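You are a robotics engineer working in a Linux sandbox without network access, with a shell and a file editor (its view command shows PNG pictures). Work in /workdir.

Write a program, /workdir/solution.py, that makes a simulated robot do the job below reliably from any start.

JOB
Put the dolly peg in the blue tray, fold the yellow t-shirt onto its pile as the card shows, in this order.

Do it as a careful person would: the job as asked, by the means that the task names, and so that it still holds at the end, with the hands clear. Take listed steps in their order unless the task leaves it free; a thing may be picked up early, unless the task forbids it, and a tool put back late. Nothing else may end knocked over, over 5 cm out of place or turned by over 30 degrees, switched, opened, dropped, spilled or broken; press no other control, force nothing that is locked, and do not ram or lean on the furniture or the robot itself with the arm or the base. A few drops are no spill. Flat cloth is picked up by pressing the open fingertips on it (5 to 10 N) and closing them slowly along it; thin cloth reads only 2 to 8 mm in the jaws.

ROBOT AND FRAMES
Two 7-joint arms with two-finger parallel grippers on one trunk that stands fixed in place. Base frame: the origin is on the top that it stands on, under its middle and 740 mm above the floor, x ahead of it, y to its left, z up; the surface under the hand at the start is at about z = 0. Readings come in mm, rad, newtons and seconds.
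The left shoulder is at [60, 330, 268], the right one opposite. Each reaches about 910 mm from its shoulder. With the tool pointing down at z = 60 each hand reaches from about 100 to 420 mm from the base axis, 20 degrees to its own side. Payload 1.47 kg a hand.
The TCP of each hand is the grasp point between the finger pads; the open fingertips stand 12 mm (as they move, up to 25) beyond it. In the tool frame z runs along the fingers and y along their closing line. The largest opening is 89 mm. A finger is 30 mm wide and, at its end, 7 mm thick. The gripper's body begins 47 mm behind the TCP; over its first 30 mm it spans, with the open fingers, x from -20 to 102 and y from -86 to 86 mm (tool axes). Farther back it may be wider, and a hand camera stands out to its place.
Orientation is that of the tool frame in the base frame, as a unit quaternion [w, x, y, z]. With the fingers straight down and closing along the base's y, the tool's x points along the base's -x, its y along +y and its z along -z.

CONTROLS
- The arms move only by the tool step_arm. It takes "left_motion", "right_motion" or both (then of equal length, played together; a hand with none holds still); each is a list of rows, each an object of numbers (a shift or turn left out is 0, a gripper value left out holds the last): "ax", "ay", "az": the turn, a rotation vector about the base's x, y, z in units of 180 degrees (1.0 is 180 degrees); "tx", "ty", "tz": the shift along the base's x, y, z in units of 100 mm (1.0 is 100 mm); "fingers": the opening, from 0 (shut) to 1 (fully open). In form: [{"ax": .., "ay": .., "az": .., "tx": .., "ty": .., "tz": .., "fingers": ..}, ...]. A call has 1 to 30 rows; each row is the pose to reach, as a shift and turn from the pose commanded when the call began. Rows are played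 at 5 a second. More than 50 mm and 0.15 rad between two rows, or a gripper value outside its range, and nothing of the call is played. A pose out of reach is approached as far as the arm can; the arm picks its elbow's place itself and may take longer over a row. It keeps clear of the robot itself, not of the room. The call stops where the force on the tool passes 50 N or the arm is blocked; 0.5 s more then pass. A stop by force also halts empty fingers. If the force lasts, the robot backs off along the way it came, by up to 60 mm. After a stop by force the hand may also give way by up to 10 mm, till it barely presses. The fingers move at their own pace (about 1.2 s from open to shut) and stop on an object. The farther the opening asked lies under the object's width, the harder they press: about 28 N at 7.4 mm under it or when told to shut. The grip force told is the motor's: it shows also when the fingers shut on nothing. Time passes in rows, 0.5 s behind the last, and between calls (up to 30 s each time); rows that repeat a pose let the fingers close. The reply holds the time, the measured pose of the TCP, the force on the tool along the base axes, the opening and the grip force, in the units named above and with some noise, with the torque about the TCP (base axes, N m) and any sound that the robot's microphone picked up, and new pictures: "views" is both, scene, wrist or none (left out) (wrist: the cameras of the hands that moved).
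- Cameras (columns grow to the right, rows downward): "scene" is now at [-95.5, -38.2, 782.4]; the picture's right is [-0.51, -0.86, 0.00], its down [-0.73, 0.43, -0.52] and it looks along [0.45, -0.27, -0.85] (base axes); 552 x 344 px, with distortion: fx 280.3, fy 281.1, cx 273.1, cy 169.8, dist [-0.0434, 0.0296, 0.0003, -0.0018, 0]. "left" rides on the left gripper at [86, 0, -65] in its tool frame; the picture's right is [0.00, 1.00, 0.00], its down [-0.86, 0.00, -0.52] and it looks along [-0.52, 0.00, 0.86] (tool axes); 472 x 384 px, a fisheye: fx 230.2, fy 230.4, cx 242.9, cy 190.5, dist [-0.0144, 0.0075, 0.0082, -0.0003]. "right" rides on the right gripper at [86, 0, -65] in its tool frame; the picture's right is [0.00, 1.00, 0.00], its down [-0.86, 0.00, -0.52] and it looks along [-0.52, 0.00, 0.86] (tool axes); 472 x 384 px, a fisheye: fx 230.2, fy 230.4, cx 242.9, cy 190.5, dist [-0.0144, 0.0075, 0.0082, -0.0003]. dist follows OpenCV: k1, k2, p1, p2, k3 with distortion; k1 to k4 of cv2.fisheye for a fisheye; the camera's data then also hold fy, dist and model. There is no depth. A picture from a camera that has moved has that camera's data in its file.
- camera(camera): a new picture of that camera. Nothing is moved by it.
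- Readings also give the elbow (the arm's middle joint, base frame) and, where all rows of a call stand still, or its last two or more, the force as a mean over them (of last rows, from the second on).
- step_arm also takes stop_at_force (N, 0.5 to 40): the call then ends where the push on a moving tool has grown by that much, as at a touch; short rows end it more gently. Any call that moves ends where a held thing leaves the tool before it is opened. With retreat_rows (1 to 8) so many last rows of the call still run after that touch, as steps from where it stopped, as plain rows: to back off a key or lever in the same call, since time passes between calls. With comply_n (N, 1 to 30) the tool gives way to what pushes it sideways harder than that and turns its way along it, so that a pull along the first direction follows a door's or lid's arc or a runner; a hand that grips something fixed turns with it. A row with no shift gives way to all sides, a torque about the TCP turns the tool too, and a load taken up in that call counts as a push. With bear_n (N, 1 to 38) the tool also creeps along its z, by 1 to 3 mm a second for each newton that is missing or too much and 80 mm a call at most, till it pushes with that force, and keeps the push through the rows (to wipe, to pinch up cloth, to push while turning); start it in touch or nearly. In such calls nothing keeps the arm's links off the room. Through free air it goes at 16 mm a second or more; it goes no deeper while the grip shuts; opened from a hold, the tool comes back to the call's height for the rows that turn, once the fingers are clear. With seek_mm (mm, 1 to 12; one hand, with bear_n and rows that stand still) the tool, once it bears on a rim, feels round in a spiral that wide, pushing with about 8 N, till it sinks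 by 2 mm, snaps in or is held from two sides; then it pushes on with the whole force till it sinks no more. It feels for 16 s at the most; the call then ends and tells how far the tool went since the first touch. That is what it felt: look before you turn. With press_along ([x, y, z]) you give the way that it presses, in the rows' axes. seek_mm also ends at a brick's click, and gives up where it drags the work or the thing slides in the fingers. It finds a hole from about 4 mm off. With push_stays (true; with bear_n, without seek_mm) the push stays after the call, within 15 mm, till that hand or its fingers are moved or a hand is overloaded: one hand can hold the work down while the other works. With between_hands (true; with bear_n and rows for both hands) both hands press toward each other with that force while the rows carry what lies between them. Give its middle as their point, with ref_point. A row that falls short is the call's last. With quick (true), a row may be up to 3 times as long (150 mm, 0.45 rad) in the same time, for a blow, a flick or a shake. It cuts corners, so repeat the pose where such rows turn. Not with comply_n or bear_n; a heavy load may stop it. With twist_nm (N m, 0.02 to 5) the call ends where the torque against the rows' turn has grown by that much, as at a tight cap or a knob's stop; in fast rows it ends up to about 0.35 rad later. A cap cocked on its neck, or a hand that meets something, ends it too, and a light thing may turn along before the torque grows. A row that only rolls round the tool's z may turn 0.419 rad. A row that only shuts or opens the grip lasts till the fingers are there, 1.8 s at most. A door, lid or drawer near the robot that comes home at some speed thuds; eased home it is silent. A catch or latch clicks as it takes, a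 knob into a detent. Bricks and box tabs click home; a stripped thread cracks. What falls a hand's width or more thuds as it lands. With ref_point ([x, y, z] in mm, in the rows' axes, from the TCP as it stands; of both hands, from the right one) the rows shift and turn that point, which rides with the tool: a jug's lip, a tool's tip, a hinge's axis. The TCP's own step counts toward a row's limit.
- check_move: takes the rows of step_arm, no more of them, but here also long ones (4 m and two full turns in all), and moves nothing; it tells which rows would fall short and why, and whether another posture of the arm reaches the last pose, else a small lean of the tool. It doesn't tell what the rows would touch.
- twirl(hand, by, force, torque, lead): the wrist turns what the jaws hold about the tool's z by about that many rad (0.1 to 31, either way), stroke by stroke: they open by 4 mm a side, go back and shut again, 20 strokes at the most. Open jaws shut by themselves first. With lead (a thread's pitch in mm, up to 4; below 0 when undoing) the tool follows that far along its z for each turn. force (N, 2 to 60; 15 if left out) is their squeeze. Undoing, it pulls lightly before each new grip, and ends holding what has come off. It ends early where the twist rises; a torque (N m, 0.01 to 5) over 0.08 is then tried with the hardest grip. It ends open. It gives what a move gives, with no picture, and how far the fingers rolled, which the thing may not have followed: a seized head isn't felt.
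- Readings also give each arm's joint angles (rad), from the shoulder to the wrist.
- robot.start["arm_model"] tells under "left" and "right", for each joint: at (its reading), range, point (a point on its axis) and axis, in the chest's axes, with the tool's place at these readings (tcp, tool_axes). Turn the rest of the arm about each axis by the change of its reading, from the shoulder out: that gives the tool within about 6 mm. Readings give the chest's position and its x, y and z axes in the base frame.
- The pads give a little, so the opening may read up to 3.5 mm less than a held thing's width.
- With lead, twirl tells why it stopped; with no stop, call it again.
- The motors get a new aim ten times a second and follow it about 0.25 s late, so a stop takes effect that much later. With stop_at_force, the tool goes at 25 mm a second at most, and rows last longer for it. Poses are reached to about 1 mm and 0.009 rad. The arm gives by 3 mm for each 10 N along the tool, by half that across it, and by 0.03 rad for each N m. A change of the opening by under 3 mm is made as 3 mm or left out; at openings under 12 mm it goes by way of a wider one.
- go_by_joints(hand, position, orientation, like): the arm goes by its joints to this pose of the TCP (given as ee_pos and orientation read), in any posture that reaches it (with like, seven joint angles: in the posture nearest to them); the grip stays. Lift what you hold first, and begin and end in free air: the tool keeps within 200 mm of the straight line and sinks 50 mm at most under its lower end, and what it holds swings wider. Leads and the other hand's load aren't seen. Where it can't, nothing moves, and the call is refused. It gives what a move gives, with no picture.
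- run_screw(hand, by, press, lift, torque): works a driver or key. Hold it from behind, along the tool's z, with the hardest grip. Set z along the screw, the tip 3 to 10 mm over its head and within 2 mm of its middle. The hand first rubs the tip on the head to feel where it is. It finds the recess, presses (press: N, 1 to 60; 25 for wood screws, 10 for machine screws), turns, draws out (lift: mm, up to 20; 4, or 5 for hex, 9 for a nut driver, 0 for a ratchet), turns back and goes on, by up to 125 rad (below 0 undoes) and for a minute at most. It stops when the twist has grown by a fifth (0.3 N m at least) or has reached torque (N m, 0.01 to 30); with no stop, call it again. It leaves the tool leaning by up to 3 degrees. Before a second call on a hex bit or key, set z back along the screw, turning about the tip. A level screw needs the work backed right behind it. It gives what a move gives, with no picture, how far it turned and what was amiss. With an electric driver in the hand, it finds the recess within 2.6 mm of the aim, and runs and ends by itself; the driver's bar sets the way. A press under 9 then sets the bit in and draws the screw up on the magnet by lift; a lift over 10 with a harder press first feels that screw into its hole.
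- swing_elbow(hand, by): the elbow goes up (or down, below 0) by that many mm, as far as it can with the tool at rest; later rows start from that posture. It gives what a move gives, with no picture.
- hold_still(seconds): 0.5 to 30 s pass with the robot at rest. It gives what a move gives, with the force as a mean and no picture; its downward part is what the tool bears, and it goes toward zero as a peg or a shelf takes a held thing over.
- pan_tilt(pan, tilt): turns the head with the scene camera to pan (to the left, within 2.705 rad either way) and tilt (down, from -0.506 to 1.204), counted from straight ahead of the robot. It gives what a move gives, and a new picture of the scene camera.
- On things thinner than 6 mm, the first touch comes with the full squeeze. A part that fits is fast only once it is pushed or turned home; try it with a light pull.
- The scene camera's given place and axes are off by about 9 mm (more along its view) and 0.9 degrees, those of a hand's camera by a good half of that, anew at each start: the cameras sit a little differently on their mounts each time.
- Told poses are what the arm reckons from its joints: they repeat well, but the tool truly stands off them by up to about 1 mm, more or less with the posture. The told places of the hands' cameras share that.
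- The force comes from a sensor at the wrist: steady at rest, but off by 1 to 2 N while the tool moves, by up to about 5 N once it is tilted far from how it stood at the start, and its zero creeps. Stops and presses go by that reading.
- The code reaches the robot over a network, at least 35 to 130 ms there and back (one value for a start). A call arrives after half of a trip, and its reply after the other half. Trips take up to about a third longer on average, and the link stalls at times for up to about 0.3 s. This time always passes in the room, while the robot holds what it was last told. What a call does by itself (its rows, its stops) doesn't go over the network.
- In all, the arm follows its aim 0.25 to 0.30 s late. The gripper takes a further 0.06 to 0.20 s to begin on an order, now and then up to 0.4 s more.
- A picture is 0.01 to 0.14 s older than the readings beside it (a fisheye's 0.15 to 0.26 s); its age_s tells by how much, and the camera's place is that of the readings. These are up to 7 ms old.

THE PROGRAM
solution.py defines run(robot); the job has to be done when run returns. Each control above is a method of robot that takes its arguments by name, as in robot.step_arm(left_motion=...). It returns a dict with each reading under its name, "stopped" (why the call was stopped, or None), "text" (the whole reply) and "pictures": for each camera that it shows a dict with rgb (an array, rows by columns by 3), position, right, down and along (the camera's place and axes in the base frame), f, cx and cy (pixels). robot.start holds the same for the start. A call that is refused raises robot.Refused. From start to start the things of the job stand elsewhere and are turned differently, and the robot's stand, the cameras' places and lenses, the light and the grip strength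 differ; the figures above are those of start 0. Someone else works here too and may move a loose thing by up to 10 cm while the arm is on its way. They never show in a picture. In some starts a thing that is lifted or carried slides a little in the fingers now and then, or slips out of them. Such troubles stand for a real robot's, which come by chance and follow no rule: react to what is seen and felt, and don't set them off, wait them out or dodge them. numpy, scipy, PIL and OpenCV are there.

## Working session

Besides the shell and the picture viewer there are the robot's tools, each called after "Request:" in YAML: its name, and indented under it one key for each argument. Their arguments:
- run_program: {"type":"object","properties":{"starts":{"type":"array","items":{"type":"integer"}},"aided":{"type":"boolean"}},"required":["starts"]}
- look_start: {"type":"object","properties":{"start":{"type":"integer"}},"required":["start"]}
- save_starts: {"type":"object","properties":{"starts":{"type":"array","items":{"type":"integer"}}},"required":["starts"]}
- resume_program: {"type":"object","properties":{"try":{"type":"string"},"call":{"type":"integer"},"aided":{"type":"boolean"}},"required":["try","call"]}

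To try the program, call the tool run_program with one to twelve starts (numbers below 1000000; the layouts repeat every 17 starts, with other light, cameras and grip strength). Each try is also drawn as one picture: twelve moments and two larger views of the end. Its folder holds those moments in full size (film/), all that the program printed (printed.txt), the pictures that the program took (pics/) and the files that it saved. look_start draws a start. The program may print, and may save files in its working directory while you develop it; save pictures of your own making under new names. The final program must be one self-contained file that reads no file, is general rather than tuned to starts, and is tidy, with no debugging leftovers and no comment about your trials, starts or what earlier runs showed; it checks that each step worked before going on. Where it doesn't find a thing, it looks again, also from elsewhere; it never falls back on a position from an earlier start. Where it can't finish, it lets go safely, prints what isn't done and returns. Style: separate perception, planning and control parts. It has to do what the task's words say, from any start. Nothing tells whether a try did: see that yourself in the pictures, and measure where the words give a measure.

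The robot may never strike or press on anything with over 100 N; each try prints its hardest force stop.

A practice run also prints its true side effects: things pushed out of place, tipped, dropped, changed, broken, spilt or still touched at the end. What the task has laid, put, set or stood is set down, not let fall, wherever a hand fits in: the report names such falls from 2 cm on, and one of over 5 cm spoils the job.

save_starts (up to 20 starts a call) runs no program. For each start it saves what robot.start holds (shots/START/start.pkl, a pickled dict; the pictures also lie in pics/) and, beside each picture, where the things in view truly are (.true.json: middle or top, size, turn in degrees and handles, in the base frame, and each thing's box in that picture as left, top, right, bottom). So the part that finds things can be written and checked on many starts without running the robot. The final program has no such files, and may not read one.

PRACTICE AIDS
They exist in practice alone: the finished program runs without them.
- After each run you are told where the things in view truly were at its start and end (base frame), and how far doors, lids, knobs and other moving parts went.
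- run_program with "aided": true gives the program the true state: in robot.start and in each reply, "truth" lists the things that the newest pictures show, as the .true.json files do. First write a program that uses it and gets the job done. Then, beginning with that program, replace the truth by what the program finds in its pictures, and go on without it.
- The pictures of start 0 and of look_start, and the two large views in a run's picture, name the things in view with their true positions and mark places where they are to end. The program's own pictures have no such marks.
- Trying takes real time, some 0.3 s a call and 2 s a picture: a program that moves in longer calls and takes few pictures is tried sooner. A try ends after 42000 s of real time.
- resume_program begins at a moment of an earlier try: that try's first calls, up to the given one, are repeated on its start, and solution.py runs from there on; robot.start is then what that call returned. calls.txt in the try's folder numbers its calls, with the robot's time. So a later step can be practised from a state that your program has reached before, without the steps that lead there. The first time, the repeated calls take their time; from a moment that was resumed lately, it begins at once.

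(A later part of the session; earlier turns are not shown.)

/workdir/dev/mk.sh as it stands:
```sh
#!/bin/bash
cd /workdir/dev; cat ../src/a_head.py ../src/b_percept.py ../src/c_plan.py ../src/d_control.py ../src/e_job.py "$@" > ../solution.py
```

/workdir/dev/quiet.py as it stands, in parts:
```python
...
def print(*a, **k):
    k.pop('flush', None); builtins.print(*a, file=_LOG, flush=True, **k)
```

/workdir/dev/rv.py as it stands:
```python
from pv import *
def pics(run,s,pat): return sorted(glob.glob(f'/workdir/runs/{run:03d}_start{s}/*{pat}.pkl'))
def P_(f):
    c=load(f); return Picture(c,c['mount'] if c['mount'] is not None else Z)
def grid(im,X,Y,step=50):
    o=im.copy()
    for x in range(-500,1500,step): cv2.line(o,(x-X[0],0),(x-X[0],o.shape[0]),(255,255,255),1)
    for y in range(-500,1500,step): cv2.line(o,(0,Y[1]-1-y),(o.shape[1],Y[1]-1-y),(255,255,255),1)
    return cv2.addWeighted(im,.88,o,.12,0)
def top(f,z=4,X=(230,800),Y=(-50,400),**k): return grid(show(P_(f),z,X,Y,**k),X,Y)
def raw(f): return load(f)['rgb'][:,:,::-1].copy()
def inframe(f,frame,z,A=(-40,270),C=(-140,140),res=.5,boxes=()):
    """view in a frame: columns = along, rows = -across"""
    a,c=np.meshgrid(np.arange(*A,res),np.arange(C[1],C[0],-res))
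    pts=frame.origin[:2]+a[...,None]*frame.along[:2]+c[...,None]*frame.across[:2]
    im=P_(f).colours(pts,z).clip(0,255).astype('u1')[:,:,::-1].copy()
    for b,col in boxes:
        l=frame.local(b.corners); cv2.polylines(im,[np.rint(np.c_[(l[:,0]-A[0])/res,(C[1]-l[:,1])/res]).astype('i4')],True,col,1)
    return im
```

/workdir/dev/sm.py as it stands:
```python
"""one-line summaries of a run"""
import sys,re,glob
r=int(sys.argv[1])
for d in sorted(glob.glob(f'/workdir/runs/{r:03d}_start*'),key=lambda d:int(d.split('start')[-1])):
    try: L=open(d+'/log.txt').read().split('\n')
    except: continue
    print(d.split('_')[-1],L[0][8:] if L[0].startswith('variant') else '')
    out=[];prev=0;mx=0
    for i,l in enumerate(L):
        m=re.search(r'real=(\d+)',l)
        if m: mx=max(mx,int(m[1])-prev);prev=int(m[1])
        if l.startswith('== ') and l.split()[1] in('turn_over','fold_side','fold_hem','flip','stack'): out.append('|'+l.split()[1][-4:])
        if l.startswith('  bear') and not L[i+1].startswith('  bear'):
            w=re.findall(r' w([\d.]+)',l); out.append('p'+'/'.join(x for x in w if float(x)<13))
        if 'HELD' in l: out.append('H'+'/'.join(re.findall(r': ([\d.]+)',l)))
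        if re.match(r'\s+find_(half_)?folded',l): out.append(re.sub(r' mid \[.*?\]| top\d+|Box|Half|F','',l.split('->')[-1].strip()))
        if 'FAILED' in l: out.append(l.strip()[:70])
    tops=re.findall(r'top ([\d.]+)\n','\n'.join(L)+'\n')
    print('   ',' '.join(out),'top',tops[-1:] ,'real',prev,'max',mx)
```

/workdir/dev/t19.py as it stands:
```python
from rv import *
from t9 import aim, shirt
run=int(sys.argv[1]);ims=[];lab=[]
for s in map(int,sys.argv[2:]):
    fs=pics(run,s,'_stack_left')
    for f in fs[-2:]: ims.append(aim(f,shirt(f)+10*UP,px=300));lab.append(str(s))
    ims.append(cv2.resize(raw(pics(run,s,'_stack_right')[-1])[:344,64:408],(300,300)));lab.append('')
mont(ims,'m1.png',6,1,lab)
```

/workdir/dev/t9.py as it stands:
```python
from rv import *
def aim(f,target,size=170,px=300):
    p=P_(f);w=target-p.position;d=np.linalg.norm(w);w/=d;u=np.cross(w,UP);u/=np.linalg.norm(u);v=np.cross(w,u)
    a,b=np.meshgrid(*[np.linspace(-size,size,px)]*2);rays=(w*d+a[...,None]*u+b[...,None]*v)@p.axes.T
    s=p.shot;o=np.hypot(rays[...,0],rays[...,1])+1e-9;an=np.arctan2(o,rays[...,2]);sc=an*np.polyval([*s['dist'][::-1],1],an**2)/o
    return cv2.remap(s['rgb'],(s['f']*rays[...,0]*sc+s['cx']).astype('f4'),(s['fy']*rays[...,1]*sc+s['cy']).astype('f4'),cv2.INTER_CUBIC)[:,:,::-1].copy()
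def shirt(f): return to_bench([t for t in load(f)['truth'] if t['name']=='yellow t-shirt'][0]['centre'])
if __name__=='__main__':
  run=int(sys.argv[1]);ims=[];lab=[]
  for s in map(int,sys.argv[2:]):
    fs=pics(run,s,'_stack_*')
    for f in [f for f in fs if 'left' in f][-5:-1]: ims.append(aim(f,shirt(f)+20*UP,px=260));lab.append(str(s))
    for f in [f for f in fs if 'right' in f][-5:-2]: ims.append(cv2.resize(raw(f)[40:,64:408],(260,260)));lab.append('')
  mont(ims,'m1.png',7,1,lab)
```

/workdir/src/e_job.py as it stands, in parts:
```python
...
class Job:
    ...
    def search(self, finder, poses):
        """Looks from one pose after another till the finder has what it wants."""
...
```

```bash
cd /workdir/dev; export PYTHONPATH=.:$PYTHONPATH; ./mk.sh; python - <<'E'
import re,glob
rows=[]
for d in glob.glob('/workdir/runs/021_start*'):
    st='';prev=0;pt=0;k=0
    for l in open(d+'/log.txt'):
        if l.startswith('== '): st=l.split()[1];k=0
        m=re.search(r'^\s+(\w+) #\d+ t=([\d.]+) real=(\d+) l (\[.*?\]).*r (\[.*?\])',l)
        if m:
            k+=1;rows.append((int(m[3])-prev,round(float(m[2])-pt,1),d[-7:],st,k,m[1],m[4],m[5]));prev=int(m[3]);pt=float(m[2])
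for r in sorted(rows,reverse=True)[:32]: print(r)
print()
for r in rows:
    if r[2]=='start16' and r[0]>40: print(r)
E
```

```text
(538, 5.5, 'start16', 'turn_over', 5, 'bear', '[616 295   7]', '[595 -86   5]')
(524, 5.6, 'start11', 'turn_over', 5, 'bear', '[614 294   6]', '[594 -88   5]')
(486, 6.0, 'start12', 'turn_over', 7, 'step', '[567 290   4]', '[544 -90   5]')
(428, 1.8, '_start9', 'flip', 7, 'step', '[417 206   9]', '[389  67   8]')
(418, 5.9, '_start4', 'turn_over', 7, 'step', '[615 292   7]', '[593 -87   5]')
(412, 6.0, '_start8', 'turn_over', 8, 'step', '[566 292   5]', '[545 -87   4]')
(393, 2.5, 'start15', 'fold_hem', 14, 'step', '[554 202  48]', '[518  59  45]')
(387, 1.6, '_start6', 'flip', 7, 'step', '[426 214  10]', '[387  83   9]')
(385, 2.4, 'start16', 'fold_hem', 13, 'step', '[555 198  48]', '[520  53  47]')
(385, 1.7, 'start14', 'flip', 7, 'step', '[420 209  10]', '[383  72   8]')
(374, 2.4, 'start11', 'fold_hem', 13, 'step', '[550 195  49]', '[515  49  46]')
(354, 6.0, 'start12', 'fold_side', 7, 'step', '[324 295   3]', '[652 319   3]')
(353, 1.7, '_start9', 'flip', 6, 'bear', '[416 206  10]', '[389  66   9]')
(349, 1.7, 'start15', 'flip', 7, 'bear', '[416 222   9]', '[376  83   9]')
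(345, 6.0, '_start4', 'fold_side', 7, 'step', '[352 309   3]', '[677 321   3]')
(339, 2.6, '_start5', 'fold_hem', 13, 'step', '[435 222  74]', '[399  75  72]')
(329, 1.4, 'start16', 'flip', 6, 'bear', '[413 211  10]', '[379  77   9]')
(320, 2.4, 'start15', 'fold_hem', 13, 'step', '[416 226  77]', '[380  86  77]')
(320, 1.4, 'start14', 'flip', 6, 'bear', '[419 210  10]', '[383  71   9]')
(317, 2.0, '_start8', 'fold_hem', 9, 'bear', '[348 244   5]', '[309 103   6]')
(317, 1.8, 'start11', 'flip', 5, 'bear', '[416 199  10]', '[381  56   9]')
(310, 2.1, 'start12', 'fold_hem', 9, 'step', '[314 239   6]', '[275  96   6]')
(306, 2.0, 'start12', 'fold_hem', 13, 'step', '[552 193  48]', '[515  44  47]')
(305, 1.4, '_start6', 'flip', 6, 'bear', '[426 214  11]', '[387  82   9]')
(303, 6.0, '_start8', 'fold_side', 8, 'step', '[368 315   3]', '[696 321   3]')
(302, 2.5, '_start9', 'flip', 12, 'step', '[427  67 216]', '[559   8 213]')
(302, 2.4, '_start5', 'fold_hem', 15, 'step', '[577 194  50]', '[541  48  49]')
(299, 1.2, '_start3', 'flip', 7, 'step', '[407 204  11]', '[381  69   9]')
(297, 2.0, '_start5', 'flip', 7, 'bear', '[409 216  11]', '[379  81   9]')
(295, 2.1, 'start14', 'fold_hem', 11, 'step', '[243 254 104]', '[210 112 103]')
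(291, 1.5, 'start16', 'flip', 5, 'bear', '[412 211  10]', '[378  77   9]')
(287, 1.9, '_start9', 'flip', 10, 'step', '[485 194 218]', '[461  52 216]')

(42, 1.3, 'start16', 'turn_over', 4, 'bear', '[615 297   6]', '[594 -87   5]')
(538, 5.5, 'start16', 'turn_over', 5, 'bear', '[616 295   7]', '[595 -86   5]')
(82, 1.5, 'start16', 'turn_over', 6, 'bear', '[617 292   8]', '[595 -86   5]')
(62, 1.3, 'start16', 'turn_over', 7, 'step', '[618 292   8]', '[595 -85   5]')
(54, 1.0, 'start16', 'turn_over', 8, 'step', '[609 296  21]', '[590 -88  26]')
(118, 1.8, 'start16', 'turn_over', 10, 'step', '[498 347 221]', '[589 -16 219]')
(136, 2.6, 'start16', 'turn_over', 11, 'step', '[476 404 302]', '[677  95 300]')
(58, 1.8, 'start16', 'turn_over', 12, 'step', '[446 443 340]', '[738 220 340]')
(156, 1.8, 'start16', 'turn_over', 13, 'step', '[411 470 336]', '[771 360 340]')
(169, 1.6, 'start16', 'turn_over', 14, 'step', '[385 374 206]', '[750 275 207]')
(162, 1.7, 'start16', 'turn_over', 15, 'step', '[348 236  97]', '[712 131  95]')
(138, 1.6, 'start16', 'turn_over', 16, 'step', '[312 104  10]', '[673  -9  11]')
(88, 1.6, 'start16', 'turn_over', 17, 'step', '[311 103   9]', '[672 -20  11]')
(57, 1.4, 'start16', 'turn_over', 18, 'step', '[312 103  90]', '[671 -17  93]')
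(54, 1.3, 'start16', 'fold_side', 4, 'bear', '[342 300   3]', '[663 321   4]')
(49, 1.2, 'start16', 'fold_side', 5, 'bear', '[342 298   3]', '[664 320   4]')
(51, 1.2, 'start16', 'fold_side', 7, 'step', '[343 299   3]', '[665 321   3]')
(97, 1.3, 'start16', 'fold_side', 8, 'step', '[339 301  20]', '[660 319  18]')
(207, 2.7, 'start16', 'fold_side', 9, 'step', '[327 248  51]', '[630 190 115]')
(107, 1.4, 'start16', 'fold_side', 10, 'step', '[318 209  40]', '[603  90  83]')
(64, 1.2, 'start16', 'fold_side', 11, 'step', '[314 196  19]', '[596  58  24]')
(61, 1.6, 'start16', 'fold_side', 12, 'step', '[307 167  23]', '[587  27  26]')
(43, 3.1, 'start16', 'fold_hem', 3, 'step', '[328 236   8]', '[295  94   6]')
(51, 1.2, 'start16', 'fold_hem', 4, 'bear', '[331 235   4]', '[296  95   4]')
(74, 1.3, 'start16', 'fold_hem', 6, 'bear', '[332 236   5]', '[296  96   5]')
(91, 1.4, 'start16', 'fold_hem', 7, 'bear', '[333 236   6]', '[296  96   5]')
(190, 1.4, 'start16', 'fold_hem', 8, 'bear', '[332 236   6]', '[296  96   6]')
(270, 1.7, 'start16', 'fold_hem', 9, 'step', '[333 235   5]', '[295  97   5]')
(185, 1.6, 'start16', 'fold_hem', 10, 'step', '[324 236  22]', '[295  91  22]')
(62, 1.4, 'start16', 'fold_hem', 11, 'step', '[241 258 103]', '[208 113 102]')
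(172, 2.0, 'start16', 'fold_hem', 12, 'step', '[416 220  78]', '[383  74  77]')
(385, 2.4, 'start16', 'fold_hem', 13, 'step', '[555 198  48]', '[520  53  47]')
(221, 1.6, 'start16', 'fold_hem', 14, 'step', '[578 191  51]', '[545  46  49]')
(59, 1.8, 'start16', 'fold_hem', 15, 'step', '[572 194 131]', '[538  47 130]')
(102, 2.7, 'start16', 'flip', 3, 'step', '[409 212  13]', '[378  75  10]')
(228, 1.2, 'start16', 'flip', 4, 'bear', '[411 211   9]', '[378  75   8]')
(291, 1.5, 'start16', 'flip', 5, 'bear', '[412 211  10]', '[378  77   9]')
(329, 1.4, 'start16', 'flip', 6, 'bear', '[413 211  10]', '[379  77   9]')
(259, 1.2, 'start16', 'flip', 7, 'step', '[412 212   9]', '[379  78   9]')
(267, 1.6, 'start16', 'flip', 8, 'step', '[405 212  27]', '[375  72  27]')
(271, 2.6, 'start16', 'flip', 9, 'step', '[482 195 222]', '[450  57 221]')
(184, 2.0, 'start16', 'flip', 10, 'step', '[450 140 226]', '[518  17 223]')
(85, 1.9, 'start16', 'flip', 11, 'step', '[437  55 222]', '[570   6 218]')
(73, 1.8, 'start16', 'flip', 12, 'step', '[490 199 102]', '[623 151  98]')
(74, 1.6, 'start16', 'flip', 13, 'step', '[529 309  27]', '[662 261  24]')
(69, 2.4, 'start16', 'flip', 14, 'step', '[539 333  33]', '[670 285  29]')
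(130, 1.3, 'start16', 'stack', 3, 'bear', '[340 419 119]', '[652 192   8]')
(88, 0.9, 'start16', 'stack', 4, 'bear', '[340 419 119]', '[652 193   4]')
(75, 0.8, 'start16', 'stack', 5, 'bear', '[340 419 119]', '[652 193   4]')
(115, 1.3, 'start16', 'stack', 6, 'bear', '[340 419 119]', '[651 194   5]')
(114, 1.4, 'start16', 'stack', 7, 'bear', '[340 419 119]', '[651 195   6]')
(106, 1.3, 'start16', 'stack', 8, 'bear', '[340 419 119]', '[652 194   6]')
(204, 1.8, 'start16', 'stack', 9, 'step', '[340 419 119]', '[651 195   7]')
(141, 1.2, 'start16', 'stack', 10, 'step', '[340 419 119]', '[651 188  22]')
(163, 1.9, 'start16', 'stack', 11, 'step', '[340 419 119]', '[737 186  90]')
(96, 1.7, 'start16', 'stack', 12, 'step', '[340 419 119]', '[864 183 139]')
(79, 1.5, 'start16', 'stack', 13, 'step', '[340 419 119]', '[970 180 127]')
(204, 2.2, 'start16', 'stack', 14, 'step', '[340 419 119]', '[1030  177   80]')
(131, 1.7, 'start16', 'stack', 15, 'step', '[340 419 119]', '[1044  176   90]')
(68, 1.4, 'start16', 'post', 6, 'bear', '[340 419 120]', '[935 185  51]')
(43, 2.0, 'start16', 'post', 7, 'step', '[340 419 120]', '[935 185 136]')
```

```bash
cd /workdir/dev; export PYTHONPATH=.:$PYTHONPATH; cat t21.py; python t21.py | cut -c1-260 | head -50; awk '/^== turn_over/,/HELD turn/' ../runs/021_start16/log.txt | cut -c1-220;  awk '/^== turn_over/,/HELD turn/' ../runs/021_start15/log.txt | grep -v torque | cut -c1-220
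```

```text
import re,glob,collections
c=collections.defaultdict(list)
for f in sorted(glob.glob('/workdir/runs/02*_start*/log.txt')):
    st='';pt=0;k=0;pw=None
    for l in open(f).read().split('\n'):
        if l.startswith('== '): st=l.split()[1]
        m=re.match(r'\s+(bear|step|jump) #\d+ t=([\d.]+)',l)
        if not m: continue
        w=[float(x) for x in re.findall(r' w([\d.]+)',l)]
        if m[1]=='bear':
            kind='still' if max(abs(a-b) for a,b in zip(w,pw))<2 else 'close' if min(w)>9 else 'last'
            c[f[14:17],st,kind].append(float(m[2])-pt)
        pt=float(m[2]);pw=w
for k,v in sorted(c.items()): print(k,len(v),'long',sum(x>3 for x in v))
('020', 'flip', 'close') 24 long 0
('020', 'flip', 'last') 9 long 0
('020', 'flip', 'still') 15 long 0
('020', 'fold_hem', 'close') 36 long 0
('020', 'fold_hem', 'last') 15 long 2
('020', 'fold_hem', 'still') 25 long 0
('020', 'fold_side', 'close') 24 long 1
('020', 'fold_side', 'last') 15 long 13
('020', 'fold_side', 'still') 13 long 0
('020', 'stack', 'close') 27 long 0
('020', 'stack', 'last') 9 long 0
('020', 'stack', 'still') 25 long 0
('020', 'turn_over', 'close') 24 long 1
('020', 'turn_over', 'last') 12 long 12
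('020', 'turn_over', 'still') 12 long 0
('021', 'flip', 'close') 19 long 0
('021', 'flip', 'last') 1 long 0
('021', 'flip', 'still') 9 long 0
('021', 'fold_hem', 'close') 33 long 0
('021', 'fold_hem', 'last') 3 long 0
('021', 'fold_hem', 'still') 22 long 0
('021', 'fold_side', 'close') 22 long 0
('021', 'fold_side', 'last') 3 long 0
('021', 'fold_side', 'still') 11 long 0
('021', 'post', 'still') 35 long 0
('021', 'stack', 'close') 29 long 0
('021', 'stack', 'still') 27 long 0
('021', 'turn_over', 'close') 25 long 2
('021', 'turn_over', 'last') 3 long 0
('021', 'turn_over', 'still') 11 long 0
== turn_over F(501,316 a-90.0) {'length': 447, 'width': 332, 'shoulder': 422}
    plan_workspace -> F(311,176 a-15.0)
  jump #55 t=69.7 real=277 l [200 480 250] F[0 0 0] w88.8 q7=-0.48 eY284 | r [594 -88 116] F[0 0 0] w88.8 q7=-1.07 eY-204
  jump #56 t=71.8 real=284 l [614 295 119] F[ 1 -1  0] w88.8 q7=-0.04 eY284 | r [594 -88 116] F[0 0 0] w88.8 q7=-1.06 eY-203
    pic 15_turn_over #58
      truth [[666, 315, 2], [334, 315, 2], [247, -31, 3], [752, -31, 3], [500, -120, 2]] top 8.0
    cloth_shift -> 0.0
  step #59 t=75.2 real=315 l [613 296  13] F[ 0 -1  0] w50.0 q7=-0.04 eY286 | r [592 -88   9] F[0 0 0] w29.6 q7=-0.97 eY-170
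  bear #60 t=76.5 real=357 l [615 297   6] F[ 0 -1  3] w50.0 q7=-0.05 eY286 | r [594 -87   5] F[-3  0 11] w30.0 q7=-0.97 eY-168
       torque l [ -0. -18.  -1.] tilt 0.6 z 5.8 r [12. 11. -4.] tilt -0.2 z 4.8
  bear #61 t=82.0 real=895 l [616 295   7] F[-1 -1  8] w34.8 q7=-0.05 eY286 | r [595 -86   5] F[0 0 8] w20.8 q7=-0.96 eY-168
       torque l [ -9. -22.  -6.] tilt 0.6 z 7.2 r [ 3. 16. -0.] tilt -0.0 z 5.2
  bear #62 t=83.5 real=977 l [617 292   8] F[-2 -3  9] w20.4 q7=-0.05 eY286 | r [595 -86   5] F[1 1 8] w10.8 q7=-0.97 eY-168
       torque l [-16. -27.  -9.] tilt 1.1 z 8.0 r [-1. 15. -1.] tilt -0.2 z 5.1
  step #63 t=84.8 real=1039 l [618 292   8] F[-4 -4  9] w4.0 q7=-0.05 eY286 | r [595 -85   5] F[1 2 9] w4.0 q7=-0.97 eY-168
  step #64 t=85.8 real=1093 l [609 296  21] F[-2 -3  0] w3.6 q7=-0.04 eY286 | r [590 -88  26] F[3 3 0] w4.0 q7=-0.98 eY-177
  step #65 t=86.6 real=1132 l [612 296  32] F[-2 -4  0] w3.6 q7=-0.04 eY285 | r [594 -88  30] F[3 3 0] w4.0 q7=-0.99 eY-178
    HELD turn_over {'left': 3.6, 'right': 4.0}
== turn_over F(500,316 a-90.0) {'length': 449, 'width': 332, 'shoulder': 424}
    plan_workspace -> F(312,176 a-15.0)
  jump #55 t=69.9 real=289 l [200 480 250] F[0 0 0] w88.8 q7=-0.48 eY283 | r [592 -89 117] F[0 0 0] w88.8 q7=-1.07 eY-203
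  jump #56 t=72.8 real=298 l [612 297 119] F[0 0 0] w88.8 q7=-0.04 eY286 | r [592 -89 117] F[0 0 0] w88.8 q7=-1.07 eY-202
    pic 15_turn_over #58
      truth [[666, 315, 2], [334, 315, 2], [247, -31, 3], [752, -31, 3], [500, -120, 2]] top 8.0
    cloth_shift -> 0.0
  step #59 t=76.7 real=340 l [612 295  12] F[0 0 0] w49.9 q7=-0.04 eY287 | r [592 -90   9] F[0 0 0] w29.9 q7=-0.96 eY-172
  bear #60 t=77.9 real=395 l [613 295   6] F[0 0 3] w49.9 q7=-0.04 eY287 | r [594 -90   5] F[-2  0 10] w30.4 q7=-0.96 eY-168
  bear #61 t=79.4 real=471 l [614 293   7] F[-2  0  6] w34.0 q7=-0.05 eY287 | r [594 -90   5] F[ 0 -1  7] w20.7 q7=-0.96 eY-170
  bear #62 t=80.6 real=628 l [614 292   8] F[-2 -1  8] w18.4 q7=-0.04 eY287 | r [595 -89   5] F[2 0 8] w9.9 q7=-0.95 eY-169
  bear #63 t=82.4 real=892 l [614 291   8] F[-2 -3  8] w6.4 q7=-0.04 eY286 | r [594 -89   5] F[2 1 7] w5.5 q7=-0.96 eY-169
  step #64 t=84.1 real=1008 l [615 291   8] F[-4 -2  9] w6.4 q7=-0.04 eY286 | r [595 -89   5] F[ 1  0 10] w3.7 q7=-0.96 eY-169
  step #65 t=84.9 real=1050 l [608 298  21] F[-2 -2  0] w6.0 q7=-0.04 eY287 | r [588 -91  25] F[2 2 0] w3.2 q7=-0.99 eY-178
  step #66 t=85.7 real=1088 l [611 297  32] F[-2 -2  0] w6.0 q7=-0.04 eY286 | r [592 -90  30] F[2 2 0] w3.2 q7=-1.00 eY-179
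    HELD turn_over {'left': 6.0, 'right': 3.2}
```

```bash
cd /workdir/dev; export PYTHONPATH=.:$PYTHONPATH; grep -l fscoop *.py old*/*; cat e12.py e11.py | cut -c1-400; python sm.py 20 | cut -c1-420; cat mv.py mj.py; sed -n 1,80p mock.py
```

```text
e12.py
p20.py
solution_021.py
old020/c_plan.py
WATCH.update(stack=['right', 'left'], flip=['right', 'left'])
VAR = {0: dict(), 1: dict(fg=46, sc=-25), 2: dict(fscoop=True, sc=-45), 3: dict(fi=32, fg=30, sc=-55), 4: dict(fz=30, fp=0, sg=36), 5: dict(fs=26, fp=28, sc=-45, sa=0.56), 6: dict(sc=-25, ch=38),
       7: dict(fd=-35, sl=0), 9: dict(fg=30, fi=18, sc=-45, sl=28), 10: dict(fscoop=True, fg=46, sa=0.44, ch=48), 12: dict(fz=16, fs=40, sc=-55, ss=28), 13: dict(sc=-45, sz=28, cf=0.5)}
_run0 = run
_stack0 = Job.stack
def _stack1(self, *a):
    self.rig.travel('left', Pose((340, 420, 110), 325, 40 * heading(-35), FULL_GAP)); self.rig.set_gaps({'left': FULL_GAP})
    return _stack0(self, *a)
Job.stack = _stack1
def run(robot):
    v = VAR.get(start_id(robot), {}); log('variant', start_id(robot), v)
    for k, x in v.items(): setattr(P, k, x)
    try: _run0(robot)
    except Exception: log(traceback.format_exc()); raise
WATCH.update(stack=['right', 'left'])
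A_ = dict(side=-1, sl=15, sz=18, sp=10, sa=0.52)
VAR = {0: dict(), 1: dict(sa=0.42, ch=40), 2: dict(sp=25, cf=1.4), 3: dict(sa=0.42, sp=25, sc=-20, cg=44, ca=16), 4: dict(sp=5, ch=40, cf=0.7), 5: dict(sg=54, so=37, sh=75, ch=58, cg=44, ca=16), 6: dict(sc=-20, sr=0.85, sl=26, ch=40, cf=1.4),
       7: dict(A_), 9: dict(A_, sc=-25, ch=58), 10: dict(A_, sh=75, cg=44, ca=16, ch=40), 12: dict(A_, sg=54, so=37, cf=0.7), 13: dict(A_, sc=0, sp=0, sa=0.58, cg=44, ca=16)}
_run0 = run
_stack0 = Job.stack
def _stack1(self, *a):
    self.rig.travel('left', Pose((340, 420, 110), 325, 40 * heading(-35), FULL_GAP)); self.rig.set_gaps({'left': FULL_GAP})
    return _stack0(self, *a)
Job.stack = _stack1
def run(robot):
    v = VAR.get(start_id(robot), {}); log('variant', start_id(robot), v)
    for k, x in v.items(): setattr(P, k, x)
    try: _run0(robot)
    except Exception: log(traceback.format_exc()); raise
start0 0 {}
    |over p p p10.4 p4.4/3.6 H4.4/4.0 |side ((270,79 a-15.7) corner [-11. 244.] tip [321. 349.]) p p p12.8/12.0 p0.0/2.8 p2.0 p2.0 p2.0 p4.0/2.0 H3.6/2.0 |_hem ((295,180 a-14.2) L442 W178) p p p p p11.6/10.8 p5.2/3.6 H5.2/3.6 |flip p p p p7.2/7.2 H6.8/6.4 |tack p p p p p p p8.0 H7.2 top ['79.0'] real 7930 max 444
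start1 1 {'fg': 46, 'sc': -25}
    |over p p p10.4 p4.0/4.0 H4.0/3.6 |side ((319,76 a-15.4) corner [ -7. 235.] tip [324. 342.]) p p p11.6 p3.2/2.4 H2.4/2.4 |_hem ((345,171 a-13.9) L440 W181) p p p p p11.6/9.6 p4.4/3.6 H4.4/3.6 |flip p p p p7.2/8.4 H6.8/8.4 |tack p p p p p p p7.2 H6.8 top ['82.0'] real 7336 max 423
start2 2 {'fscoop': True, 'sc': -45}
    |over p p p10.9 p3.6/4.0 H3.6/4.0 |side ((298,69 a-13.3) corner [ -3. 250.] tip [324. 350.]) p p p11.6 p2.3/2.6 H2.3/2.3 |_hem ((326,166 a-12.0) L439 W180) p p p p p11.2/11.6 p5.9/4.3 H5.3/4.0 |flip p p p p p p7.6/7.6 H7.3/6.9 |tack p p p p p p7.9 H6.9 top ['78.0'] real 7483 max 442
start3 3 {'fi': 32, 'fg': 30, 'sc': -55}
    |over p p p11.1 p3.5/4.1 H3.5/4.1 |side ((268,75 a-15.5) corner [-12. 239.] tip [320. 347.]) p p p12.4 p3.2/2.4 H2.7/2.4 |_hem ((298,170 a-13.5) L436 W179) p p p p p11.9/12.4 p4.9/4.3 H4.3/4.3 |flip p p p p top ['40.0'] real 6012 max 597
start4 4 {'fz': 30, 'fp': 0, 'sg': 36}
    |over p p p9.9 p5.1/3.2 H5.1/3.2 |side ((273,74 a-14.5) corner [ -2. 247.] tip [330. 346.]) p p p12.5/11.5 p2.9/2.4 H2.9/2.4 |_hem ((298,170 a-13.3) L440 W178) p p p p p11.5/12.0 p4.0/4.8 H4.0/4.0 |flip p p p p8.0/7.2 H7.2/6.7 |tack p p p p p p p7.7 H6.7 top ['87.0'] real 7247 max 432
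start5 5 {'fs': 26, 'fp': 28, 'sc': -45, 'sa': 0.56}
    |over p p p9.9 p4.2/3.4 H4.2/3.4 |side ((283,78 a-15.9) corner [ -8. 236.] tip [323. 345.]) p p p12.2/10.6 p2.7/2.7 H2.7/2.3 |_hem ((312,172 a-13.8) L439 W180) p p p p p10.3/11.8 p4.9/4.2 H4.9/4.2 |flip p p p p8.0/6.8 H7.6/6.5 |tack p p p p p p p7.6 H6.8 top ['78.0'] real 7590 max 456
start6 6 {'sc': -25, 'ch': 38}
    |over p p p10.7 p4.4/4.4 H4.4/4.4 |side ((283,76 a-15.4) corner [ -6. 241.] tip [325. 346.]) p p p12.6/11.8 p4.4/2.2 H2.2/1.9 |_hem ((311,169 a-13.7) L439 W179) p p p p p12.9/11.5 p5.5/4.1 H4.8/3.7 |flip p p p p6.7/8.5 H6.3/7.8 |tack p p p p p p p8.1 H7.0 top ['91.0'] real 7588 max 445
start7 7 {'fd': -35, 'sl': 0}
    |over p p p11.2 p4.8/3.6 H4.5/3.6 |side ((268,80 a-15.8) corner [ -5. 246.] tip [318. 343.]) p p p12.0/11.5 p3.1/2.8 H2.8/2.8 |_hem ((296,173 a-14.3) L439 W181) p p p p p12.0/12.9 p5.9/4.5 H5.9/4.5 top ['40.0'] real 4141 max 483
start9 9 {'fg': 30, 'fi': 18, 'sc': -45, 'sl': 28}
    |over p p p12.1 p4.9/4.0 H4.3/4.0 |side ((275,74 a-14.9) corner [ -6. 244.] tip [328. 344.]) p p p12.8 p4.3/2.9 H2.3/2.3 |_hem ((304,169 a-13.6) L437 W178) p p p p p p6.5/5.2 H6.5/4.9 |flip p p p p top ['38.0'] real 5067 max 598
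start10 10 {'fscoop': True, 'fg': 46, 'sa': 0.44, 'ch': 48}
    |over p p p11.2 p4.4/3.7 H4.1/3.7 |side ((313,82 a-16.4) corner [ -8. 241.] tip [320. 345.]) p p p11.6/12.9 p3.1/2.0 H2.7/2.0 |_hem ((342,176 a-15.2) L437 W180) p p p p p9.5/11.6 p4.4/6.1 H4.4/5.4 |flip p p p p p p8.5/8.2 H7.1/7.1 |tack p p p p p p p8.2 H6.8 top ['79.0'] real 7540 max 458
start12 12 {'fz': 16, 'fs': 40, 'sc': -55, 'ss': 28}
    |over p p p12.5 p4.1/3.6 H4.1/3.6 |side ((259,76 a-15.2) corner [ -5. 243.] tip [325. 345.]) p p p12.7/12.5 p4.8/1.9 H2.4/1.7 |_hem ((285,170 a-13.8) L440 W182) p p p p p11.5/10.8 p4.8/3.6 H4.8/3.1 |flip p p p p7.7/7.2 H7.2/6.7 |tack p p p p p p p7.7 H6.5 top ['86.0'] real 7956 max 443
start13 13 {'sc': -45, 'sz': 28, 'cf': 0.5}
    |over p p p11.7 p5.1/3.5 H4.3/3.5 |side ((270,84 a-16.5) corner [ -7. 246.] tip [321. 347.]) p p p12.5 p4.3/2.0 H2.3/2.0 |_hem ((300,176 a-14.3) L439 W179) p p p p p12.9 p7.0/2.7 p7.0 p7.0 p7.0 p7.0/4.3 H7.0/3.5 |flip p p p p7.4/7.4 H7.0/6.6 |tack p p p p p p8.6 H7.0 top ['79.0'] real 8050 max 455
import mj,numpy as np,sys
src=open(sys.argv[1]).read(); exec(src[src.index('\n')+1:src.index('_run0')])
for n,v in VAR.items():
    m=mj.trial(n,v)
    print(n,*['%s: '%t+' '.join('%s=%.0f'%x for x in m.stats[t].items() if x[0] in('gap','col','card','llim','rlim','llean','rlean','err'))+' |' for t in sys.argv[2:] if t in m.stats],end='\n')
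"""whole job on the kinematic mock, with stubbed perception"""
import sys,json,pickle,mock,numpy as np
from viz import truth
PILES={1:(925,106,256),4:(922,201,271),5:(931,156,287),10:(965,109,236),14:(963,144,260),16:(966,174,268)}
def trial(n,var={},stub=None):
    G=mock.source('a_head.py','b_percept.py','c_plan.py','d_control.py','e_job.py')
    for k,x in var.items(): setattr(G['P'],k,x)
    Box,Frame,heading,tb=G['Box'],G['Frame'],G['heading'],G['to_bench']
    def box(c,a,L,W,top): return Box(Frame(np.array([c[0],c[1],0.])-L/2*heading(a),a),L,W,top)
    tr={t['name']:t for t in truth(n)[::-1]}
    p=[t for t in truth(n) if 'folded' in t['name'] and t['centre'][2]>20]
    pl=(*tb(p[0]['centre'])[:2],p[0]['yaw']+135) if p else PILES[n]
    pile=box(pl,pl[2],218,179,42); tray=box(tb(tr['blue tray']['centre']),tr['blue tray']['yaw']+135,150,100,30)
    peg=[box(tb(tr['dolly peg']['centre']),tr['dolly peg']['yaw']+45,100,16,16)]
    cx=450 if n in(0,7,8,12,13) else 500
    m=mock.Mock(G,n); m.camera=lambda camera: dict(m.read(),pictures={camera:None})
    G.update(Picture=lambda *a:None,TopView=lambda *a:None,spread_outline=lambda v:None,centre_of=lambda o:np.array([cx,85.,0]),fit_mount=lambda p:np.zeros(6),
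      find_tray=lambda p:tray,find_peg=lambda p,z=8:peg[0] if z!=12 else box(tray.middle,tray.frame.angle,100,16,20),find_printed=lambda *a:(pile,pile.middle),height_of=lambda *a:60 if 'stack' in m.stats else 35,cloth_shift=lambda *a:0,
      find_shirt=lambda p,h:G['Shirt'](Frame(np.array([cx,315.,0]),-90),447,332,423),
      find_half_folded=lambda p,e,pl:G['HalfFolded'](Frame(e.frame.point(0,-90),e.frame.angle),447,e.frame.point(0,166),e.frame.point(346,253)),
      find_folded=lambda p,e,pl,collar_up=0:G['Folded'](e.frame,e.length,e.width,e.top,e.width/2))
    J=G['Job']; J.holds_peg=lambda s:True
    if stub: stub(G,m)
    for nm in('calibrate','stow_peg','see_pile','turn_over','fold_side','fold_hem','flip','stack'):
        def wrap(f,nm=nm):
            def g(s,*a):
                old=m.tag;m.tag=nm;r=f(s,*a);m.tag=old;return r
            return g
        setattr(J,nm,wrap(getattr(J,nm)))
    G['run'](m); return m
if __name__=='__main__':
    ms=[(n,trial(n)) for n in map(int,sys.argv[1:])]
    for tag in ms[0][1].stats:
        print('%-10s'%tag,' '.join('%s=%.0f(%d)'%(k,*min((m.stats[tag][k],n) for n,m in ms if tag in m.stats)) for k in ms[0][1].stats[tag]))
"""kinematic stand-in for the robot"""
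import numpy as np, math, pickle
from scipy.spatial.transform import Rotation
def seg_dist(a,b,c,d):
    t=np.linspace(0,1,12)[:,None];P=a+(b-a)*t;Q=c+(d-c)*t
    return np.linalg.norm(P[:,None]-Q[None],axis=2).min()
class Mock:
    class Refused(Exception): pass
    def __init__(s,G,n,verbose=True):
        s.G=G;s.start=pickle.load(open(f'/workdir/shots/{n}/start.pkl','rb'));s.v=verbose
        s.A={h:G['Arm'](s.start,h) for h in('left','right')}
        s.q={h:np.array(s.start[h+'_joint angles']) for h in s.A};s.t=0;s.w={h:88.8 for h in s.A};s.tag='';s.stats={};s.trace=[]
    def read(s):
        B=s.G['BENCH'];r=dict(stopped=None,text='',time=s.t,pictures={})
        for h,A in s.A.items():
            p,R,P,_=A.forward(s.q[h]);x=(B*R).as_quat()
            r[h+'_ee_pos']=B.apply(p);r[h+'_orientation']=[x[3],*x[:3]];r[h+'_joint angles']=s.q[h].copy();r[h+'_width']=s.w[h];r[h+'_force']=[0,0,0];r[h+'_gripper_force']=28*(s.w[h]<6);r[h+'_elbow']=B.apply(P[3])
        return r
    def ik(s,h,p,R,q):
        A=s.A[h];q=q.copy()
        for k in range(12):
            p0,R0,P,Ax=A.forward(q);e=np.r_[(p-p0)/300,(R*R0.inv()).as_rotvec()]
            if np.abs(e).max()<3e-4:break
            J=np.vstack([np.cross(Ax,p0-P).T/300,Ax.T]);dq=J.T@np.linalg.solve(J@J.T+1e-4*np.eye(6),e)
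            q=np.clip(q+dq/max(1,np.abs(dq).max()/.2),*A.limits.T)
        return q,np.abs(e).max()*300
    def body(s,h):
        p,R,P,Ax=s.A[h].forward(s.q[h]);x,y,z=R.as_matrix().T
        w5=P[4]+Ax[4]*((P[5]-P[4])@Ax[4])
        el=P[3]-Ax[3]*((P[3]-s.A[h].shoulder)@Ax[3])
        return dict(fore=(el,w5,50),wrist=(w5,p-247*z,50),hand=(p-247*z,p-70*z,45),cam=(p+80*x-65*z,p+80*x-90*z,28),jaw=(p-55*z+45*y,p-55*z-45*y,20),up=(s.A[h].shoulder,el,55))
    def note(s,err):
        b={h:s.body(h) for h in s.A};o={}
        o['gap']=min(seg_dist(u[0],u[1],v[0],v[1])-u[2]-v[2] for u in b['left'].values() for v in b['right'].values())
        o['elbY']=b['right']['fore'][0][1]
        o['col']=min(seg_dist(b[h][k][0],b[h][k][1],s.A[g].shoulder*[1,1,0],s.A[g].shoulder)-b[h][k][2]-65 for h in b for g in b for k in('hand','cam','jaw'))
        card=1e3
        for k,(a,c,r) in b['right'].items():
            for t in np.linspace(0,1,6):
                p=a+(c-a)*t;zc=np.clip(p[2],0,265);Xc=max(p[0],480);foot=np.interp(Xc,[480,646,716,1100],[-140,-100,-87,-114])
                card=min(card,np.linalg.norm([p[0]-Xc,max(0,p[1]-(foot-96*zc/265))*.94,p[2]-zc])-r)
        o['card']=card
        for h in s.A:
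            m=np.minimum(s.q[h]-s.A[h].limits[:,0],s.A[h].limits[:,1]-s.q[h]);o[h[0]+'lim']=100*m.min()
            o[h[0]+'lean']=-math.degrees(math.acos(min(1,-s.A[h].forward(s.q[h])[1].apply([0,0,1.])[2])))
        o['err']=-err
        d=s.stats.setdefault(s.tag,{})
        for k,v in o.items(): d[k]=min(d.get(k,1e9),v)
        d['t']=s.t
        s.trace.append((s.tag,s.t,{h:(s.A[h].forward(s.q[h])[0].round(),s.q[h].round(2)) for h in s.A},o))
    def step_arm(s,**a):
        B=s.G['BENCH'];hs=[h for h in s.A if h+'_motion' in a];f={h:s.A[h].forward(s.q[h])[:2] for h in hs};last={h:(np.zeros(3),Rotation.identity()) for h in hs}
        for i in range(len(a[hs[0]+'_motion'])):
            err=0
            for h in hs:
                r=a[h+'_motion'][i];d=B.inv().apply([r['tx'],r['ty'],r['tz']])*100;R=Rotation.from_rotvec(B.inv().apply([r['ax'],r['ay'],r['az']])*math.pi)
                assert np.linalg.norm(d-last[h][0])<=50 and (R*last[h][1].inv()).magnitude()<=.15
                last[h]=(d,R);s.q[h],e=s.ik(h,f[h][0]+d+np.array([0,0,3.*(len(a[h+'_motion'])==3 and 'bear_n' in a)]),R*f[h][1],s.q[h]);err=max(err,e)
                if 'fingers' in r: assert 0<=r['fingers']<=1; s.w[h]=max(5,r['fingers']*89)
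            s.t+=.2;s.note(err)
        s.t+=.6;return s.read()
    def go_by_joints(s,hand,position,orientation,like):
        B=s.G['BENCH'];R=B.inv()*Rotation.from_quat([*orientation[1:],orientation[0]])
        q,e=s.ik(hand,B.inv().apply(position),R,np.array(like));q0=s.q[hand]
        for t in np.linspace(0,1,8)[1:]: s.q[hand]=q0+(q-q0)*t;s.note(e)
        s.t+=2.5;return s.read()
    def hold_still(s,seconds): s.t+=seconds;return s.read()
    def camera(s,camera): return s.read()
    def report(s):
        for k,d in s.stats.items(): print('%-10s'%k,' '.join('%s=%.0f'%x for x in d.items()))
    def dump(s,tag,every=3,hands=('right',)):
        for t in [t for t in s.trace if t[0]==tag][::every]:
            print('%.1f'%t[1],*[(' '.join('%4.0f'%v for v in t[2][h][0])+' |'+' '.join('%5.2f'%v for v in t[2][h][1])) for h in hands],'gap %.0f elb %.0f card %.0f err %.0f'%(t[3]['gap'],t[3]['elbY'],t[3]['card'],t[3]['err']))
def source(*files):
    G={'__name__':'sol'}
    import sys,types
    m=types.ModuleType('sol');sys.modules['sol']=m
    for f in files: exec(compile(open('/workdir/src/'+f).read(),f,'exec'),m.__dict__)
    return m.__dict__
```

```bash
cd /workdir/dev; export PYTHONPATH=.:$PYTHONPATH; python t19.py 21 6 9 14 3 12 15 5 16
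```

```text
(no output)
```

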